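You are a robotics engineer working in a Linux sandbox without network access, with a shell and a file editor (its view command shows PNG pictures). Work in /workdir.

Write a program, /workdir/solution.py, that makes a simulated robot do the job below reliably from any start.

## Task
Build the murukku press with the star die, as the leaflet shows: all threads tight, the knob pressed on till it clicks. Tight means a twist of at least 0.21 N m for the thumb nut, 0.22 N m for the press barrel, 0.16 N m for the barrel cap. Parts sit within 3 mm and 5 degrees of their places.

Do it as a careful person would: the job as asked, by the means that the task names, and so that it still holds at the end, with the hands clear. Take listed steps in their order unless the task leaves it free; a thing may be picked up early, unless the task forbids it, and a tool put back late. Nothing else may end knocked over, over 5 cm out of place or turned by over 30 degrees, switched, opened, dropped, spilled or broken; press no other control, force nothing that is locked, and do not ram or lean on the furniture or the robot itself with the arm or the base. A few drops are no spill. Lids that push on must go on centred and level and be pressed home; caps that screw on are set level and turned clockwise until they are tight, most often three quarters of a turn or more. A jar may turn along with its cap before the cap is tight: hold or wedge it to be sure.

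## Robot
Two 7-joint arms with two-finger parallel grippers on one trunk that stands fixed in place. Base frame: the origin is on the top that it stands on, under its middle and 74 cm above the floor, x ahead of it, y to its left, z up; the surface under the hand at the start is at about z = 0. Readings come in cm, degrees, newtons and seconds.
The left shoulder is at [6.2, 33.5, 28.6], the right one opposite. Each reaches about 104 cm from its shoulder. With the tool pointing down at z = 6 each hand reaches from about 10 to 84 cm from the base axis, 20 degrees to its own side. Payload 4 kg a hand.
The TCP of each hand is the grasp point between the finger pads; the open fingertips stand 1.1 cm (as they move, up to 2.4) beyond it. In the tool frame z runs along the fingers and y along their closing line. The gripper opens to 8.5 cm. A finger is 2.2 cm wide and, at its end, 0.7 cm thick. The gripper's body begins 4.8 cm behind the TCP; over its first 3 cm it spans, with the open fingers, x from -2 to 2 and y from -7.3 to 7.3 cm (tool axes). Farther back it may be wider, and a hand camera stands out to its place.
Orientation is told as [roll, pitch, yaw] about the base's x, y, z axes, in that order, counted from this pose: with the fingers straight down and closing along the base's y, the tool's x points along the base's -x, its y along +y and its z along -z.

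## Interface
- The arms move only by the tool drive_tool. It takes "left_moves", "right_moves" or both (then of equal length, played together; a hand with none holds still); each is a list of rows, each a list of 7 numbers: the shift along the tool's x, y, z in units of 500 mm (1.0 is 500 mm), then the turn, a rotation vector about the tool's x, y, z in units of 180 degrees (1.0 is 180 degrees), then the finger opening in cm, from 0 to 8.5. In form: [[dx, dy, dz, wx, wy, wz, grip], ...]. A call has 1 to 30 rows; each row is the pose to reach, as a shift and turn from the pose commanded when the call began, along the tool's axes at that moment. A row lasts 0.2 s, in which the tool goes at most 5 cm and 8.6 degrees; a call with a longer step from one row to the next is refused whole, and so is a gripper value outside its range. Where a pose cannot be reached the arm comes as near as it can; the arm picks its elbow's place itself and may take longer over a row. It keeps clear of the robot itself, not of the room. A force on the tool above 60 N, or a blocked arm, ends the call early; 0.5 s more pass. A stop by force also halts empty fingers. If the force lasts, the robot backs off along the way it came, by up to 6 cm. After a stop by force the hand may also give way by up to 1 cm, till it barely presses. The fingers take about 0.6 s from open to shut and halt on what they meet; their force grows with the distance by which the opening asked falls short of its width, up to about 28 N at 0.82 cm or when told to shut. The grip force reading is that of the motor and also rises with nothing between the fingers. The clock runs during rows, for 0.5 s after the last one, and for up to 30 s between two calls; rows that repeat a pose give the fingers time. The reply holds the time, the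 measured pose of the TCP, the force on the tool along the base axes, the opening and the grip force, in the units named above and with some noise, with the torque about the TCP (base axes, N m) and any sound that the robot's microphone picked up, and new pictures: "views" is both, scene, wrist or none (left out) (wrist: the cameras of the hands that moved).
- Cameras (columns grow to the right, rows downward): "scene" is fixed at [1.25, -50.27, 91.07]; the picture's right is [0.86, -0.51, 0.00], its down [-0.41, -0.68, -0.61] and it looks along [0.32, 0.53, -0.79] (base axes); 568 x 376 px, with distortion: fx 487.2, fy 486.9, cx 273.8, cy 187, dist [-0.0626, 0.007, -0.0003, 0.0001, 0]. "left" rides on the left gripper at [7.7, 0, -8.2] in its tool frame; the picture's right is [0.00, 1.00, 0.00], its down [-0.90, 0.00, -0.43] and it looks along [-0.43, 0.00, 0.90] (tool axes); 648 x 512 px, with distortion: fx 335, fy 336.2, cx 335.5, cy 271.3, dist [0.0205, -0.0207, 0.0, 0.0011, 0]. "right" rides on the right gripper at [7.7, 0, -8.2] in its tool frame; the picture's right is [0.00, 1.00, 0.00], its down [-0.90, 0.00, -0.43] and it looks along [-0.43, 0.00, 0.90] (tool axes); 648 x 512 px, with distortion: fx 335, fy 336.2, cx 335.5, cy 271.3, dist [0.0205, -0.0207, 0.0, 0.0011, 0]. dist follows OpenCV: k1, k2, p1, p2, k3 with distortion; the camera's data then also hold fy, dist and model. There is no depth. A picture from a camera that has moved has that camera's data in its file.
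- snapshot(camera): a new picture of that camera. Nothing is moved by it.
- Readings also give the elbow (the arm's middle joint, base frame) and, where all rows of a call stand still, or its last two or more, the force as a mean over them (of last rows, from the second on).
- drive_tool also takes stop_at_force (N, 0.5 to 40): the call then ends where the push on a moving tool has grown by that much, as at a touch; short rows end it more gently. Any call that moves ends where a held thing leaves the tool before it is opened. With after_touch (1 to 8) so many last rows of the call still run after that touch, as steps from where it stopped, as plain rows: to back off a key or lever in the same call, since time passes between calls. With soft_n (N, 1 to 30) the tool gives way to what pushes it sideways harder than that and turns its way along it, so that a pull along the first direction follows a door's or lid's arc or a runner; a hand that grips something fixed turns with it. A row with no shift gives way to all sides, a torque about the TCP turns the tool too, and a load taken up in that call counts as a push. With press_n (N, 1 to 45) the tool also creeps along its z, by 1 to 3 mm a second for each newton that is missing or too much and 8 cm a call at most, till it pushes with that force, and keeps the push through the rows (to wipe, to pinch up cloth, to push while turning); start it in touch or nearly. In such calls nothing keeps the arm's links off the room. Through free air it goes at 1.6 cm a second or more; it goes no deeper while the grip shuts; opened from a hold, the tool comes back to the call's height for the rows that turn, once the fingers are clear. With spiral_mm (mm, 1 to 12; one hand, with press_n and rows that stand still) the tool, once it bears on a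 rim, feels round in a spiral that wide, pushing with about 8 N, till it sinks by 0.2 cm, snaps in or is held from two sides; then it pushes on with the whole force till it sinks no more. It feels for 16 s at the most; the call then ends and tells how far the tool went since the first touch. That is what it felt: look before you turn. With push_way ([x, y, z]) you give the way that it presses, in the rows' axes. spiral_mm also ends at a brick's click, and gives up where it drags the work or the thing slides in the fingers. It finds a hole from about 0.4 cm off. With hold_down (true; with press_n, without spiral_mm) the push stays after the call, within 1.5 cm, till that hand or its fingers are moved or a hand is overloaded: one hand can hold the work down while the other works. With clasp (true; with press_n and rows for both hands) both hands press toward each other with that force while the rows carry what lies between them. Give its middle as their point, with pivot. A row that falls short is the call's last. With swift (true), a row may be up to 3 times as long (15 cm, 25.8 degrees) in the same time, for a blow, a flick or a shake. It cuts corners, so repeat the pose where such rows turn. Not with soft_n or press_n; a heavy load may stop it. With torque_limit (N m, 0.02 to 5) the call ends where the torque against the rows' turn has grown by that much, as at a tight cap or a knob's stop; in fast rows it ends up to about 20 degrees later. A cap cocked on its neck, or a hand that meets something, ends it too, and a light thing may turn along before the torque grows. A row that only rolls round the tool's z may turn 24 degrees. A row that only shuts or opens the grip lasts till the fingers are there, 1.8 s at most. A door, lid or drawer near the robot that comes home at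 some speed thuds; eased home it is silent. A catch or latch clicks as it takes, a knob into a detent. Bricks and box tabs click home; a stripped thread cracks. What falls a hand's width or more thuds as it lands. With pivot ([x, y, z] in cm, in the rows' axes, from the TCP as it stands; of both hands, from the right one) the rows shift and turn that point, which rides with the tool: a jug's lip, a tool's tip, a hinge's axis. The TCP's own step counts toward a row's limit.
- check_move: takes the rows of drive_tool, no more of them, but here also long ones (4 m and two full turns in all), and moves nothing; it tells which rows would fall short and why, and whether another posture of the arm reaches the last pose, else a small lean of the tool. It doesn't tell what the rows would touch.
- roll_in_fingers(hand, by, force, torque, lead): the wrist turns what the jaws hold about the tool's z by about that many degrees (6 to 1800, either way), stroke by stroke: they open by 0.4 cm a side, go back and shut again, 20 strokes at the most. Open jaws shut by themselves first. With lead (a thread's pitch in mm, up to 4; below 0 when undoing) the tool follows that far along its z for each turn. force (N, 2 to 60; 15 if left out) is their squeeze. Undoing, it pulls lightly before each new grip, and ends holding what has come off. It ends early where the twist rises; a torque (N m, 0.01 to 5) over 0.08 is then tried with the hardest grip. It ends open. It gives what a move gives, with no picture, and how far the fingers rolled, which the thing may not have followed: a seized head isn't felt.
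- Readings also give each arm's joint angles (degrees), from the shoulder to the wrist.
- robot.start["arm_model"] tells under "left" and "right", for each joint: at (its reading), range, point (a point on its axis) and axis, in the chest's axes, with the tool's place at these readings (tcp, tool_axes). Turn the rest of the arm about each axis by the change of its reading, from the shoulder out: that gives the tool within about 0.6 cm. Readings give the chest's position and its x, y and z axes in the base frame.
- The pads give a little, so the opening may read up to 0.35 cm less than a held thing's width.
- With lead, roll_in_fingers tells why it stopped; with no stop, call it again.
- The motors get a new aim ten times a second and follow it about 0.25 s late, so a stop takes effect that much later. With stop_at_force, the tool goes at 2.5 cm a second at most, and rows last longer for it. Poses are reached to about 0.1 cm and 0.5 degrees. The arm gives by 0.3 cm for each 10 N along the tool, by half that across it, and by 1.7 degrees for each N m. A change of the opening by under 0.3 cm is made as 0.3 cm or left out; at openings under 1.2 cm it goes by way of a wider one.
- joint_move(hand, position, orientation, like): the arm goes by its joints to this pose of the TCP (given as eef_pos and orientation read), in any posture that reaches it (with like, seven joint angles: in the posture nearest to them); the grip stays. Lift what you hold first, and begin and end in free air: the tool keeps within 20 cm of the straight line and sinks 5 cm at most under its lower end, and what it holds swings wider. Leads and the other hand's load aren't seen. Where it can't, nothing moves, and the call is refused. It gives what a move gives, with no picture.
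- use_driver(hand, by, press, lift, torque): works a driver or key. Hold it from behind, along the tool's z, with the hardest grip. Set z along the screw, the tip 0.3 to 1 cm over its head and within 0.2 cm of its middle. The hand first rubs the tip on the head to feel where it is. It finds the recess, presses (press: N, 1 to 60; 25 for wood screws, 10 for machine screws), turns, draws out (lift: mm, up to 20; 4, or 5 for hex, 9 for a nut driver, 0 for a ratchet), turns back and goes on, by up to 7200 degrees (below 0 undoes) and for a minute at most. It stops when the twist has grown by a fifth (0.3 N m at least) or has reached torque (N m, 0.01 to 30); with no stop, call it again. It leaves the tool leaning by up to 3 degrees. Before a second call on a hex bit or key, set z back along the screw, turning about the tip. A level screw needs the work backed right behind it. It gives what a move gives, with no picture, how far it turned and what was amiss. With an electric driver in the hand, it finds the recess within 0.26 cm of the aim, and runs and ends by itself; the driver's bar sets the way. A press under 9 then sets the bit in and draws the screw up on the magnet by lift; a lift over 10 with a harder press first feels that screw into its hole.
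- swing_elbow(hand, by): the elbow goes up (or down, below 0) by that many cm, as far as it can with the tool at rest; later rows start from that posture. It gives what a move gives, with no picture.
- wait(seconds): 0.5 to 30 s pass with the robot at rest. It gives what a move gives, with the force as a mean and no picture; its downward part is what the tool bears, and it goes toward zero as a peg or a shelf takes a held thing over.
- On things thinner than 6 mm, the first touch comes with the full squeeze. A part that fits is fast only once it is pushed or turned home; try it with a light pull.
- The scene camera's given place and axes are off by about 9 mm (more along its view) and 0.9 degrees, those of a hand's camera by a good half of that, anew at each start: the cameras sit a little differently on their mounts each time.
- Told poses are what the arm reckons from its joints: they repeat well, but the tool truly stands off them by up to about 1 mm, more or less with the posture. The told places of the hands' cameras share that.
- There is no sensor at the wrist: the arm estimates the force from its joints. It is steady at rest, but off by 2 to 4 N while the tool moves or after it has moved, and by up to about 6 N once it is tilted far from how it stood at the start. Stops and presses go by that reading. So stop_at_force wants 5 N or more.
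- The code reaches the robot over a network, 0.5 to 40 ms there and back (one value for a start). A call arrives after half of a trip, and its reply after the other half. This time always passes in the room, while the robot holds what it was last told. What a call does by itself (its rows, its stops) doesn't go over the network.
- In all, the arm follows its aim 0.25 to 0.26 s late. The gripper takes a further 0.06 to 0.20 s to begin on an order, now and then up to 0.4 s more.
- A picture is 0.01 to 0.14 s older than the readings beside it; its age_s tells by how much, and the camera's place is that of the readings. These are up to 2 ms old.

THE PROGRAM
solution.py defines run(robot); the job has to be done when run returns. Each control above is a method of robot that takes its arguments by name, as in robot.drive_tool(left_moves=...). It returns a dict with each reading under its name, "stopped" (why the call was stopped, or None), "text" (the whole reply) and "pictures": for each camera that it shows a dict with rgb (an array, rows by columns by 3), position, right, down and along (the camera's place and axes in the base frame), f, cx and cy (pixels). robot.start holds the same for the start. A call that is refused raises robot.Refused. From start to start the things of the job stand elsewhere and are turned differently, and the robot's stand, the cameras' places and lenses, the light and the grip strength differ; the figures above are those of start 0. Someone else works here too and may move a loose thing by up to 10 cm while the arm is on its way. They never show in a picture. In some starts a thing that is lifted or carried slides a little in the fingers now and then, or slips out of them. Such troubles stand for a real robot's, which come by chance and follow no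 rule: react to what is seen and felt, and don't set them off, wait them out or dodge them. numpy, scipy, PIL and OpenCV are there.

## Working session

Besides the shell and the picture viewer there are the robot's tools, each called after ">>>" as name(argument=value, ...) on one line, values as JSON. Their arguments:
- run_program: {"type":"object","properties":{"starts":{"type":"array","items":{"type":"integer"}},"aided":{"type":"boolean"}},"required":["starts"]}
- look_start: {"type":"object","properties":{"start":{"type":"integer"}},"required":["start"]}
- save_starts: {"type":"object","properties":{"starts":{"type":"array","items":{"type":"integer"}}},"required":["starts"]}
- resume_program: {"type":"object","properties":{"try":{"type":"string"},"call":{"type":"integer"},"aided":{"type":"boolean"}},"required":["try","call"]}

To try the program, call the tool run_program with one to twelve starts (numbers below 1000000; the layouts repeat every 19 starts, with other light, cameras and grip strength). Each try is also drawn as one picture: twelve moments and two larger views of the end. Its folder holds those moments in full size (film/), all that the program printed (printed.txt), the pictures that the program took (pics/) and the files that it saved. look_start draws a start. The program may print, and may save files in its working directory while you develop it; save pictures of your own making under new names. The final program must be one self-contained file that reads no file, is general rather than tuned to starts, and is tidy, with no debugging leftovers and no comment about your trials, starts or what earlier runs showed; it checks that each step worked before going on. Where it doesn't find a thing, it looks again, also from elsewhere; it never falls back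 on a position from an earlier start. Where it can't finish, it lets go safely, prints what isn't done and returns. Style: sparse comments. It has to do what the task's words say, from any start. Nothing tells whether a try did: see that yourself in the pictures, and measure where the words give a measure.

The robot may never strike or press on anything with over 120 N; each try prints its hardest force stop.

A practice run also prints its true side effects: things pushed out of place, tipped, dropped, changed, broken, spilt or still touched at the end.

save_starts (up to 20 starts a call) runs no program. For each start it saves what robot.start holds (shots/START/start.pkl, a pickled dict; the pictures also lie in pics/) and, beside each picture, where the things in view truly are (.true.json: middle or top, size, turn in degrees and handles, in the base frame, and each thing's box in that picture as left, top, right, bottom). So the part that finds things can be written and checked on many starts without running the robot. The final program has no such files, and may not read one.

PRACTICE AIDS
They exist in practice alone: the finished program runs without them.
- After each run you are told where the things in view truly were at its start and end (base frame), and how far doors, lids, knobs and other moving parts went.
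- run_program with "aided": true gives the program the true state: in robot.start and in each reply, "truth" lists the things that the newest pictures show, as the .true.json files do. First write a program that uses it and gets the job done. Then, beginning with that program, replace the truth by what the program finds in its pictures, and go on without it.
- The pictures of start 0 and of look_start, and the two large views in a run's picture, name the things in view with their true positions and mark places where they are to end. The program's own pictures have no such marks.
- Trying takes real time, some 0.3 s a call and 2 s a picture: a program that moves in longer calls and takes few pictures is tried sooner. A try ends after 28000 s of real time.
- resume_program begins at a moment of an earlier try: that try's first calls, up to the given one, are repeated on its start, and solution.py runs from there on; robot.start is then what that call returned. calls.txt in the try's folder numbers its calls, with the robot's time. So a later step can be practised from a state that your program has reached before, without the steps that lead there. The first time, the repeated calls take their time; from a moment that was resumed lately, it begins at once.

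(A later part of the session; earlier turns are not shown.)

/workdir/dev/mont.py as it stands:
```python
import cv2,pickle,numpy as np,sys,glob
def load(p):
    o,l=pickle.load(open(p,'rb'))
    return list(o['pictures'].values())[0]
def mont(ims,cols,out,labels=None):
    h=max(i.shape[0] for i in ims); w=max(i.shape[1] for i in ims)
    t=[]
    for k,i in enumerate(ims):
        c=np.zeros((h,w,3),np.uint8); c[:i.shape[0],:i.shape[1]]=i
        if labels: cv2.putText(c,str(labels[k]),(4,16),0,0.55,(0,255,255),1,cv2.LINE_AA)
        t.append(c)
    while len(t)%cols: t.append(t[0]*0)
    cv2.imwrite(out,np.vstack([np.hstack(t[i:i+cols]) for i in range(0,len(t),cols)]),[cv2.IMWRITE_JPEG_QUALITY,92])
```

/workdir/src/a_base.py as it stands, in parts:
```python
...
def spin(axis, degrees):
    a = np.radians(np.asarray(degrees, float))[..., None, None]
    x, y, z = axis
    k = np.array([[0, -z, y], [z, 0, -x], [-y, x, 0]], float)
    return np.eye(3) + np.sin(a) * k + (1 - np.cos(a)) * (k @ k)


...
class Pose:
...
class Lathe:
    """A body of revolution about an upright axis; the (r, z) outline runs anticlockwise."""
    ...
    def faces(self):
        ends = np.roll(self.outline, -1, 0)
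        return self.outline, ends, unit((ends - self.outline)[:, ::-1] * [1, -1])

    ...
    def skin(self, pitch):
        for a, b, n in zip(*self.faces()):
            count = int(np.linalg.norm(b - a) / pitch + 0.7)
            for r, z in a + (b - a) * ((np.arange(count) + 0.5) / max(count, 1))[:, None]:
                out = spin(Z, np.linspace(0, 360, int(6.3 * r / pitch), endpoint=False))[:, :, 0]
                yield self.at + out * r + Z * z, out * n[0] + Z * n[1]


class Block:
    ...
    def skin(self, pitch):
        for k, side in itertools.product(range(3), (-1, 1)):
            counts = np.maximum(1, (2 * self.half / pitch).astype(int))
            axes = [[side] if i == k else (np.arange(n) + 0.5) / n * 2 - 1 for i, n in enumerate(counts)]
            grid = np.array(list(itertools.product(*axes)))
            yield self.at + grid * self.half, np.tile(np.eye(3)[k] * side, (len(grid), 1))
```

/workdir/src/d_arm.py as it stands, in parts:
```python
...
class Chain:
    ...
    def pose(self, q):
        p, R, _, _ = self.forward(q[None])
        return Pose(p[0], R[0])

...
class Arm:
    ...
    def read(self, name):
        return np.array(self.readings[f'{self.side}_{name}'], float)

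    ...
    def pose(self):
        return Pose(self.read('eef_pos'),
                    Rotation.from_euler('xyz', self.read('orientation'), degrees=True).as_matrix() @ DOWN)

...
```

>>> run_program(starts=[1,9,15,16,17,18], aided=true)

```text
start 1: the program ran to its end; ended at 58 s after 21 calls; force stops 0; side effects: none; picture: runs/009_start1/film.png
truly, at the start (base frame, cm): press yoke middle [18.7, 40.5, 1.1], turned -62.0 degrees; star die middle [41.9, 34.2, 2.9], turned -71.0 degrees; plunger middle [25.6, -7.6, 6.1], turned -121.0 degrees; thumb nut middle [19.1, 19.7, 0.8], turned -56.0 degrees; thumb nut middle [39.6, 24.9, 0.8], turned 108.0 degrees; press barrel middle [39.0, 14.7, 2.4], turned 140.0 degrees; barrel cap middle [44.3, -0.6, 1.1], turned 52.0 degrees; plunger knob middle [16.7, 3.3, 2.0], turned 117.0 degrees; noodle die middle [39.3, 41.7, 2.9], turned -71.0 degrees; die rest middle [40.6, 38.0, 1.3], turned -71.0 degrees; press leaflet middle [60.0, 28.1, 13.3], turned -90.0 degrees; dough basin middle [45.0, 70.0, 4.1], turned -90.0 degrees
truly, at the end (base frame, cm): press yoke middle [18.7, 40.5, 1.1], turned -62.0 degrees; star die middle [41.9, 34.2, 2.9], turned -71.0 degrees; plunger middle [25.6, -7.6, 6.1], turned -121.0 degrees; thumb nut middle [19.1, 19.7, 0.8], turned -56.0 degrees; thumb nut middle [39.6, 24.9, 0.8], turned 108.0 degrees; press barrel middle [39.0, 14.7, 2.4], turned 140.0 degrees; barrel cap middle [44.3, -0.6, 1.1], turned 52.0 degrees; plunger knob middle [16.7, 3.3, 2.0], turned 117.0 degrees
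right t 3.5 6 None 1 [ 5.  -0.3  5.3  0.3 -0.2 -0.1  0.2] [ 17.   2.   5.  78.  -0. 100.  78.]
right t 9.9 19 None 1 [ 5.2 -0.2  5.8  0.3 -0.5 -0.1  0.6] [ 21.   3.   6.  77.  -0. 100. -15.]
right t 16.8 34 None 1 [ 4.3  0.1  5.  -0.1 -0.5  0.1  0.6] [  32.    7.    5.   72.   -0.  100. -117.]
right t 24.2 49 None 1 [ 7.5 -0.2  8.4  0.1 -0.7  0.1  0.6] [ 13.   3.   8.  68.  -1. 109.  -4.]
left t 36.9 71 None 1 [ 9.  -0.2  9.8  0.3 -0.5  0.1  0.7] [ 21.   2.  10.  78.  -0. 100.  79.]
left t 43.3 85 None 1 [ 8.9 -0.2  9.7  0.2 -0.5  0.1  0.9] [ 24.   3.  10.  77.  -0. 100. -15.]
left t 50.2 99 None 1 [ 1.8  0.1  2.1 -0.2 -0.1  0.2  0.3] [  30.    7.    2.   72.   -0.  100. -118.]
left t 57.6 114 None 1 [ 5.2 -0.2  5.8  0.1 -0.4  0.1  0.2] [ 10.   3.   6.  68.  -0. 109.  -5.]
done 57.6 114.10949492454529 1798485793.2722096

start 9: the program ran to its end; ended at 58 s after 21 calls; force stops 0; side effects: none; picture: runs/009_start9/film.png
truly, at the start (base frame, cm): press yoke middle [17.2, 38.9, 1.1], turned -97.0 degrees; star die middle [41.6, 33.4, 2.9], turned -90.0 degrees; plunger middle [24.0, -12.7, 6.1], turned 180.0 degrees; thumb nut middle [28.1, 36.6, 0.8], turned 20.0 degrees; thumb nut middle [10.7, 17.8, 0.8], turned -152.0 degrees; press barrel middle [42.3, 20.6, 2.4], turned 9.0 degrees; barrel cap middle [25.0, 0.5, 1.1], turned 174.0 degrees; plunger knob middle [19.7, 8.1, 2.0], turned 111.0 degrees; noodle die middle [41.7, 41.4, 2.9], turned -90.0 degrees; die rest middle [41.6, 37.4, 1.3], turned -90.0 degrees; dough basin middle [45.0, 70.0, 4.1], turned -90.0 degrees; press leaflet middle [58.5, 16.7, 13.3], turned -89.0 degrees
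truly, at the end (base frame, cm): press yoke middle [17.2, 38.9, 1.1], turned -97.0 degrees; star die middle [41.6, 33.4, 2.9], turned -90.0 degrees; plunger middle [24.0, -12.7, 6.1], turned 180.0 degrees; thumb nut middle [28.1, 36.6, 0.8], turned 20.0 degrees; thumb nut middle [10.7, 17.8, 0.8], turned -152.0 degrees; press barrel middle [42.3, 20.6, 2.4], turned 9.0 degrees; barrel cap middle [25.0, 0.5, 1.1], turned 174.0 degrees; plunger knob middle [19.7, 8.1, 2.0], turned 111.0 degrees
right t 3.5 6 None 1 [ 6.9 -0.2  7.7  0.2 -0.6  0.   0.6] [ 19.   2.   8.  78.  -1. 100.  78.]
right t 10.0 20 None 1 [ 7.  -0.2  7.8  0.2 -0.6 -0.   0.7] [ 22.   3.   8.  77.  -1. 100. -15.]
right t 16.9 36 None 1 [ 1.  -0.3  1.   0.3  0.  -0.2  0.3] [  29.    7.    1.   73.    0.  100. -118.]
right t 24.2 50 None 1 [ 4.3 -0.1  4.8  0.1 -0.4  0.   0.3] [  9.   3.   5.  68.  -0. 109.  -5.]
left t 37.1 75 None 1 [ 7.6 -0.2  8.1  0.2 -0.2  0.   0.4] [ 20.   2.   8.  78.  -0. 100.  78.]
left t 43.5 90 None 1 [ 7.6 -0.1  8.3  0.1 -0.5  0.2  0.8] [ 23.   3.   8.  77.  -0. 100. -15.]
left t 50.4 104 None 1 [ 1.3  0.1  1.2 -0.1  0.1  0.3  0. ] [  29.    7.    1.   72.    0.  101. -118.]
left t 57.8 119 None 1 [ 4.3 -0.3  4.9  0.3 -0.4 -0.2  0.4] [  9.   3.   5.  68.  -0. 109.  -5.]
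done 57.8 119.28223133087158 1798485794.6291301

start 15: the program ran to its end; ended at 51 s after 21 calls; force stops 0; side effects: none; picture: runs/009_start15/film.png
truly, at the start (base frame, cm): press yoke middle [40.6, 12.6, 1.1], turned 161.0 degrees; star die middle [59.2, -14.5, 2.9], turned 178.0 degrees; plunger middle [16.2, 20.2, 6.1], turned -75.0 degrees; thumb nut middle [35.2, -14.5, 0.8], turned 86.0 degrees; thumb nut middle [54.2, 13.5, 0.8], turned 163.0 degrees; press barrel middle [22.3, 0.2, 2.4], turned 73.0 degrees; barrel cap middle [9.2, -22.4, 1.1], turned 16.0 degrees; plunger knob middle [25.0, -16.7, 2.0], turned 164.0 degrees; press leaflet middle [35.4, -35.0, 13.3], turned -180.0 degrees; die rest middle [63.2, -14.6, 1.3], turned 178.0 degrees; noodle die middle [67.2, -14.8, 2.9], turned 178.0 degrees
truly, at the end (base frame, cm): press yoke middle [40.6, 12.6, 1.1], turned 161.0 degrees; star die middle [59.2, -14.5, 2.9], turned 178.0 degrees; plunger middle [16.2, 20.2, 6.1], turned -75.0 degrees; thumb nut middle [35.2, -14.5, 0.8], turned 86.0 degrees; thumb nut middle [54.2, 13.5, 0.8], turned 163.0 degrees; press barrel middle [22.3, 0.2, 2.4], turned 73.0 degrees; barrel cap middle [9.2, -22.4, 1.1], turned 16.0 degrees; plunger knob middle [25.0, -16.7, 2.0], turned 164.0 degrees; press leaflet middle [35.4, -35.0, 13.3], turned -180.0 degrees
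right t 5.2 8 None 1 [ -9.2   0.3 -10.   -0.3   0.6  -0.1  -0.7] [  3.   3. -10.  78.   1. 100.  77.]
right t 11.7 25 None 1 [-7.5  0.2 -8.2 -0.1  0.5  0.  -0.4] [  8.   3.  -8.  77.   0. 100. -16.]
right t 18.5 41 None 1 [-1.3 -0.1 -1.6  0.2  0.2 -0.2 -0.2] [  26.    7.   -2.   73.    0.  100. -118.]
right t 25.9 55 None 1 [ 2.2  0.   2.3 -0.1 -0.1  0.1  0. ] [  7.   3.   2.  67.  -0. 109.  -5.]
left t 30.5 64 None 1 [-4.6  0.2 -5.1 -0.1  0.4  0.1 -0.6] [  8.   3.  -5.  78.   0. 100.  77.]
left t 37.0 75 None 1 [-3.6  0.  -3.7 -0.   0.2 -0.1 -0.2] [ 12.   3.  -4.  77.   0. 100. -16.]
left t 43.9 90 None 1 [-3.2  0.2 -3.8 -0.1  0.4 -0.  -0.3] [  25.    7.   -4.   72.    0.  100. -118.]
left t 51.3 105 None 1 [-0.  -0.1  0.2  0.  -0.2 -0.   0. ] [  5.   3.   0.  67.  -0. 109.  -5.]
done 51.3 104.65628838539124 1798485778.3996365

start 16: the program ran to its end; ended at 59 s after 22 calls; force stops 0; side effects: none; picture: runs/009_start16/film.png
truly, at the start (base frame, cm): press yoke middle [4.8, 13.6, 1.1], turned 141.0 degrees; star die middle [38.5, 30.0, 2.9], turned -90.0 degrees; plunger middle [23.0, -14.3, 6.1], turned -135.0 degrees; thumb nut middle [38.3, 11.3, 0.8], turned -44.0 degrees; thumb nut middle [20.2, 27.5, 0.8], turned 45.0 degrees; press barrel middle [12.7, -2.1, 2.4], turned -167.0 degrees; barrel cap middle [34.9, -6.9, 1.1], turned -64.0 degrees; plunger knob middle [44.6, -18.8, 2.0], turned 131.0 degrees; noodle die middle [38.5, 38.0, 2.9], turned -90.0 degrees; die rest middle [38.5, 34.0, 1.3], turned -90.0 degrees; press leaflet middle [54.1, 11.7, 13.3], turned -90.0 degrees; dough basin middle [40.0, 60.0, 4.1], turned -90.0 degrees
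truly, at the end (base frame, cm): press yoke middle [4.8, 13.6, 1.1], turned 141.0 degrees; star die middle [38.5, 30.0, 2.9], turned -90.0 degrees; plunger middle [23.0, -14.3, 6.1], turned -135.0 degrees; thumb nut middle [38.3, 11.3, 0.8], turned -44.0 degrees; thumb nut middle [20.2, 27.5, 0.8], turned 45.0 degrees; press barrel middle [12.7, -2.1, 2.4], turned -167.0 degrees; barrel cap middle [34.9, -6.9, 1.1], turned -64.0 degrees; plunger knob middle [44.6, -18.8, 2.0], turned 131.0 degrees
right t 4.3 9 None 1 [ 6.3 -0.3  6.6  0.2 -0.1 -0.   0.3] [ 18.   2.   7.  78.  -0. 100.  78.]
right t 10.8 23 None 1 [ 6.3 -0.2  6.9  0.3 -0.3 -0.1  0.3] [ 22.   3.   7.  77.  -0. 100. -15.]
right t 17.8 36 None 1 [ 0.   0.2 -0.2 -0.2  0.3  0.2  0.1] [  28.    7.   -0.   72.    0.  100. -118.]
right t 25.2 51 None 1 [ 3.1 -0.1  3.6  0.1 -0.5  0.1  0.1] [  8.   3.   4.  68.  -0. 109.  -5.]
left t 38.1 73 None 1 [ 6.8 -0.1  7.1  0.1 -0.1 -0.   0.2] [ 19.   2.   7.  78.  -0. 100.  78.]
left t 44.5 87 None 1 [ 6.7 -0.2  7.5  0.1 -0.5  0.1  0.5] [ 22.   3.   8.  77.  -0. 100. -15.]
left t 51.5 100 None 1 [ 0.6  0.2  0.7 -0.2 -0.1  0.2  0.1] [  28.    7.    1.   72.   -0.  100. -118.]
left t 59.0 114 None 1 [ 3.9 -0.2  4.3  0.2 -0.2 -0.1  0.1] [  9.   3.   4.  68.  -0. 109.  -5.]
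done 59.0 113.50702714920044 1798485825.0259821

start 17: the program ran to its end; ended at 50 s after 20 calls; force stops 0; side effects: none; picture: runs/009_start17/film.png
truly, at the start (base frame, cm): press yoke middle [5.1, 14.4, 1.1], turned -86.0 degrees; star die middle [29.0, 24.6, 2.9], turned -109.0 degrees; plunger middle [35.6, -19.9, 6.1], turned 70.0 degrees; thumb nut middle [35.3, 2.7, 0.8], turned -152.0 degrees; thumb nut middle [12.9, 22.3, 0.8], turned -36.0 degrees; press barrel middle [33.3, -10.3, 2.4], turned -176.0 degrees; barrel cap middle [8.7, -15.3, 1.1], turned 147.0 degrees; plunger knob middle [21.5, -20.6, 2.0], turned -30.0 degrees; press leaflet middle [53.9, 5.9, 13.3], turned -90.0 degrees; noodle die middle [31.6, 32.1, 2.9], turned -109.0 degrees; die rest middle [30.3, 28.3, 1.3], turned -109.0 degrees
truly, at the end (base frame, cm): press yoke middle [5.1, 14.4, 1.1], turned -86.0 degrees; star die middle [29.0, 24.6, 2.9], turned -109.0 degrees; plunger middle [35.6, -19.9, 6.1], turned 70.0 degrees; thumb nut middle [35.3, 2.7, 0.8], turned -152.0 degrees; thumb nut middle [12.9, 22.3, 0.8], turned -36.0 degrees; press barrel middle [33.3, -10.3, 2.4], turned -176.0 degrees; barrel cap middle [8.7, -15.3, 1.1], turned 147.0 degrees; plunger knob middle [21.5, -20.6, 2.0], turned -30.0 degrees
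right t 3.9 7 None 1 [-7.6  0.3 -8.4 -0.3  0.6  0.2 -0.5] [  4.   3.  -8.  78.   1. 100.  77.]
right t 10.3 26 None 1 [-6.1  0.2 -6.7 -0.2  0.4  0.1 -0.3] [  9.   3.  -7.  77.   0. 100. -16.]
right t 17.3 39 None 1 [-0.1  0.1 -0.1 -0.1 -0.1  0.1  0.1] [  28.    7.   -0.   72.   -0.  100. -118.]
right t 24.7 53 None 1 [ 3.2 -0.1  3.5  0.1 -0.1 -0.   0.2] [  8.   3.   4.  68.  -0. 109.  -5.]
left t 28.9 62 None 1 [-8.6  0.2 -8.9 -0.   0.2 -0.1  0. ] [  4.   3.  -9.  78.   0. 100.  78.]
left t 35.4 74 None 1 [-6.8  0.3 -7.3 -0.2  0.4  0.1 -0.3] [  9.   3.  -7.  77.   0. 100. -16.]
left t 42.3 88 None 1 [-1.1  0.1 -1.4 -0.1  0.2  0.1 -0. ] [  27.    7.   -1.   72.    0.  100. -118.]
left t 49.8 107 None 1 [ 2.2 -0.2  2.3  0.2 -0.1 -0.  -0.2] [  7.   3.   2.  68.  -0. 109.  -5.]
done 49.8 106.81294989585876 1798485813.4785762

start 18: the program ran to its end; ended at 50 s after 21 calls; force stops 0; side effects: none; picture: runs/009_start18/film.png
truly, at the start (base frame, cm): press yoke middle [63.1, -3.1, 1.1], turned -176.0 degrees; star die middle [59.7, -16.1, 2.9], turned -174.0 degrees; plunger middle [24.4, -15.3, 6.1], turned -108.0 degrees; thumb nut middle [19.6, 6.1, 0.8], turned 50.0 degrees; thumb nut middle [47.1, 18.1, 0.8], turned 84.0 degrees; press barrel middle [2.1, -11.7, 2.4], turned 116.0 degrees; barrel cap middle [38.8, -18.4, 1.1], turned 26.0 degrees; plunger knob middle [13.5, -17.2, 2.0], turned -70.0 degrees; press leaflet middle [34.6, -35.0, 13.3], turned 180.0 degrees; die rest middle [63.7, -15.7, 1.3], turned -174.0 degrees; noodle die middle [67.7, -15.3, 2.9], turned -174.0 degrees; dough basin middle [85.0, -20.0, 4.1], turned 180.0 degrees
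truly, at the end (base frame, cm): press yoke middle [63.1, -3.1, 1.1], turned -176.0 degrees; star die middle [59.7, -16.1, 2.9], turned -174.0 degrees; plunger middle [24.4, -15.3, 6.1], turned -108.0 degrees; thumb nut middle [19.6, 6.1, 0.8], turned 50.0 degrees; thumb nut middle [47.1, 18.1, 0.8], turned 84.0 degrees; press barrel middle [2.1, -11.7, 2.4], turned 116.0 degrees; barrel cap middle [38.8, -18.4, 1.1], turned 26.0 degrees; plunger knob middle [13.5, -17.2, 2.0], turned -70.0 degrees; press leaflet middle [34.6, -35.0, 13.3], turned 180.0 degrees
left t 3.9 7 None 1 [ 1.   0.1  1.2 -0.2 -0.2  0.2  0.2] [ 13.   2.   1.  78.  -0. 100.  78.]
left t 10.2 20 None 1 [1.8 0.  1.9 0.  0.  0.  0.2] [ 17.   3.   2.  77.   0. 100. -15.]
left t 17.1 41 None 1 [ 1.6 -0.1  1.6  0.1  0.   0.  -0. ] [  29.    7.    2.   73.    0.  100. -118.]
left t 24.4 57 None 1 [ 4.6 -0.1  5.3  0.1 -0.6  0.   0.7] [ 10.   3.   5.  68.  -1. 109.  -4.]
right t 29.3 69 None 1 [-2.5  0.2 -2.8 -0.3  0.3  0.2 -0.1] [ 10.   3.  -3.  78.   0. 100.  78.]
right t 35.7 89 None 1 [-1.5 -0.1 -1.6  0.1  0.1 -0.2  0.1] [ 14.   3.  -2.  77.   0. 100. -15.]
right t 42.5 103 None 1 [-1.3  0.1 -1.8 -0.2  0.4  0.1 -0.2] [  26.    7.   -2.   72.    0.  100. -118.]
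right t 49.9 120 None 1 [ 1.7  0.   2.  -0.2 -0.2  0.1  0.4] [  7.   3.   2.  67.  -0. 109.  -5.]
done 49.9 120.29626679420471 1798485800.2341197
```

```bash
cd /workdir
python3 - <<'E'
import sys; sys.path.insert(0,'dev')
from mont import *
ims=[]
for s in (18,9):
    ims+=[cv2.resize(v[0]['rgb'][...,::-1],None,fx=.75,fy=.75,interpolation=cv2.INTER_AREA) for v in pickle.load(open(f'runs/009_start{s}/survey.pkl','rb'))[0]]
mont(ims,3,'my/a.jpg')
E
```

```text
(no output)
```

View /workdir/my/a.jpg

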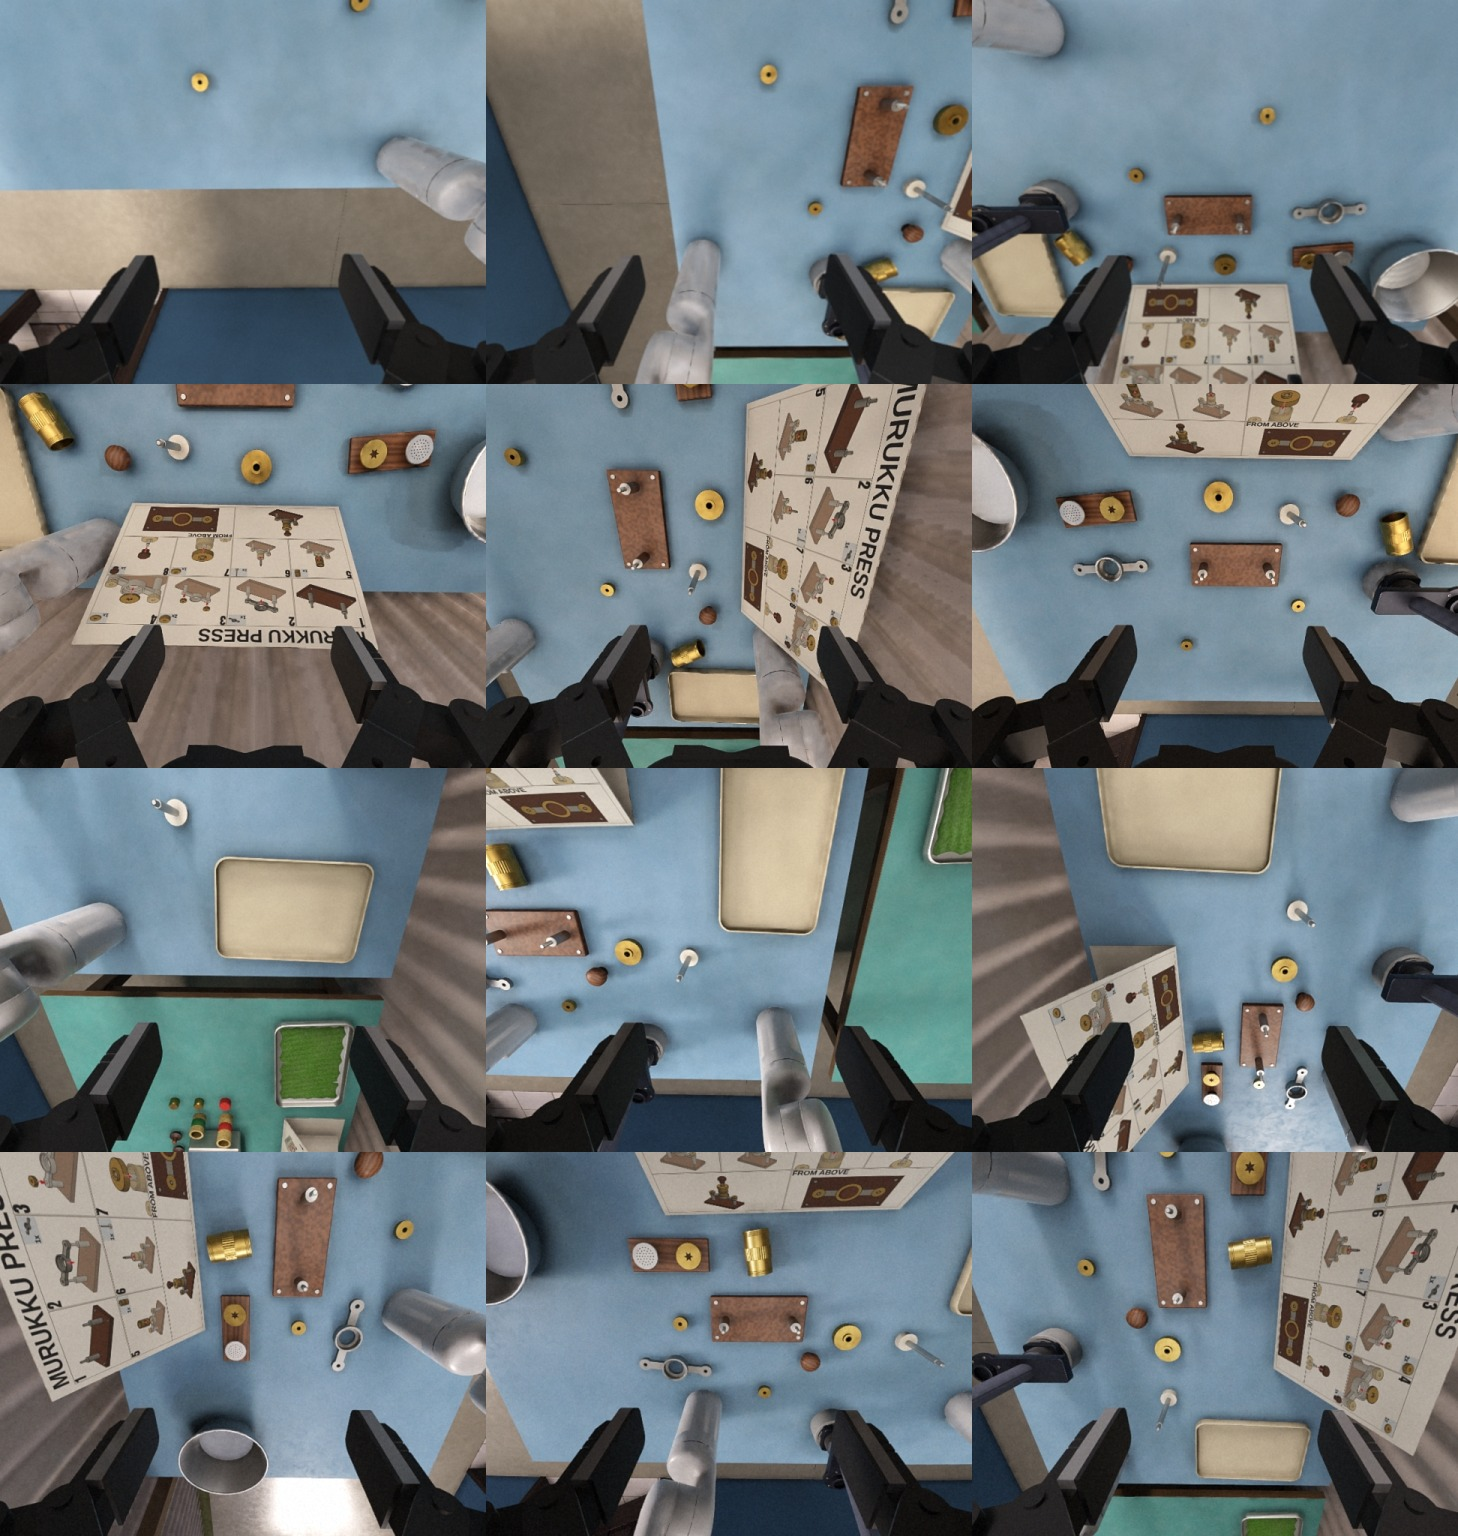

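```bash
cd /workdir; cat > src/b_parts.py <<'E'


def tube(inner, outer, low, high, x=0.0, y=0.0):
    return Lathe([(inner, low), (outer, low), (outer, high), (inner, high)], x, y)


class Shape:
    """Bodies that belong together, with a cloud of points on their faces."""

    def __init__(self, *bodies, pitch=0.7):
        self.bodies = bodies
        self.cloud, self.normals = map(np.vstack, zip(*(face for body in bodies for face in body.skin(pitch))))
        self.middle = (self.cloud.min(0) + self.cloud.max(0)) / 2
        self.reach = np.linalg.norm(self.cloud - self.middle, axis=1).max() + pitch

    def holds(self, points):
        return np.any([body.holds(points) for body in self.bodies], 0)


class Thing:
    def __init__(self, shape, pose=None):
        self.shape, self.pose = shape, pose

    @property
    def middle(self):
        return self.pose(self.shape.middle)

    def distance(self, points, radii=0.0):
        """From balls to the thing; only a lower bound where that is over 4 cm."""
        gaps = np.linalg.norm(points - self.middle, axis=-1) - self.shape.reach
        near = gaps - radii < 4
        if near.any():
            local = self.pose.local(points[near])
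            gaps[near] = np.min([body.distance(local) for body in self.shape.bodies], 0)
        return gaps - radii


MAST = [Thing(Shape(tube(0, 5.3, 0, 9)), Pose([1, 0, 0])),
        Thing(Shape(Block(19, 6.4, 7, 12.5, -1)), Pose()),
        Thing(Shape(Block(4, 4, 0, 85)), Pose([0.5, 0, 10], spin(Y, -13)))]
COLUMN = Shape(tube(0, 5.3, 0, 33))
E
cat > /tmp/w/col.py <<'E'
exec(''.join(open('/workdir/src/'+f).read() for f in('a_base.py','b_parts.py','d_arm.py')))
import pickle
np.set_printoptions(precision=2,suppress=True,linewidth=200)
st={}
for s in (1,9,15,16,17,18):
    for pic,side,rd,truth in pickle.load(open(f'/workdir/runs/009_start{s}/survey.pkl','rb'))[0]:
        L=np.log(cv2.GaussianBlur(pic['rgb'].astype(np.float32),(0,0),.7)+10); a=L[...,0]-L[...,2]; b=L[...,1]-(L[...,0]+L[...,2])/2
        m=(a<-.2)&(L[...,2]>4.4)&(b<.15); m[330:]=0
        t=np.array([np.median(a[m]),np.median(b[m]),np.median(L[...,1][m])]); st.setdefault('T',[]).append(t)
        F=np.dstack([a,b,L[...,1]])-t; st.setdefault('table',[]).extend(F[m][::200])
        C=Pose(pic['position'],np.c_[pic['right'],pic['down'],pic['along']])
        for th in truth:
            r={'thumb nut':(1,.8),'barrel cap':(2,.4),'star die':(1.7,.2),'noodle die':(1.2,.2),'plunger knob':(1,1),'press barrel':(1.3,1),'plunger':(1.4,-4.6),'die rest':(.5,-.2),'press yoke':(0,0),'murukku tray':(5,0)}.get(th['name'])
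            if not r: continue
            P=np.array(th['centre'])+spin(Z,np.arange(0,360,30))[:,:,0]*r[0]+Z*r[1]
            if r[0]==0: P=np.array(th['centre'])+np.outer([-5,-4,4,5],spin(Z,th['yaw'])[:,0])
            c=C.local(P); uv=c[:,:2]/c[:,2:]*335+[pic['cx'],pic['cy']]
            if uv.min()>3 and uv[:,0].max()<640 and uv[:,1].max()<320: st.setdefault(th['name'],[]).extend(F[uv[:,1].round().astype(int),uv[:,0].round().astype(int)])
for k,v in st.items():
    v=np.array(v); print(k.ljust(13),len(v),*[np.percentile(v[:,i],[2,10,50,90,98]) for i in range(3)])
E
python3 /tmp/w/col.py
```

```text
T             36 [-0.4  -0.39 -0.3  -0.21 -0.21] [0.03 0.04 0.05 0.08 0.09] [4.69 4.71 4.89 5.07 5.13]
table         17690 [-0.06 -0.04  0.    0.03  0.06] [-0.02 -0.01 -0.    0.01  0.01] [-0.41 -0.22 -0.    0.1   0.16]
plunger       288 [0.08 0.25 0.44 0.48 0.49] [-0.04 -0.03 -0.03 -0.02 -0.01] [-0.31 -0.17  0.27  0.42  0.62]
thumb nut     516 [-0.01  0.29  1.01  1.19  1.28] [-0.01  0.01  0.15  0.18  0.2 ] [-1.14 -0.5   0.04  0.47  0.6 ]
press barrel  240 [0.65 0.89 1.08 1.27 1.32] [0.08 0.13 0.17 0.19 0.21] [-0.77 -0.55  0.17  0.45  0.59]
barrel cap    240 [0.88 0.96 1.13 1.29 1.35] [0.1  0.15 0.18 0.19 0.2 ] [-0.77 -0.53  0.13  0.39  0.68]
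plunger knob  288 [0.74 0.82 0.93 1.03 1.09] [-0.12 -0.1  -0.09 -0.08 -0.07] [-1.1  -0.82 -0.54 -0.32 -0.14]
press yoke    56 [0.26 0.34 0.39 0.45 0.46] [-0.04 -0.04 -0.04 -0.03 -0.02] [-0.23 -0.18  0.1   0.3   0.43]
star die      192 [0.93 0.98 1.13 1.22 1.26] [0.07 0.12 0.17 0.19 0.2 ] [-0.61 -0.37 -0.01  0.35  0.55]
noodle die    48 [0.35 0.37 0.38 0.41 0.42] [-0.05 -0.05 -0.04 -0.03 -0.03] [0.09 0.12 0.36 0.52 0.53]
die rest      36 [0.89 0.91 0.94 0.99 1.02] [-0.11 -0.11 -0.08  0.03  0.1 ] [-0.83 -0.82 -0.48 -0.36  0.13]
```

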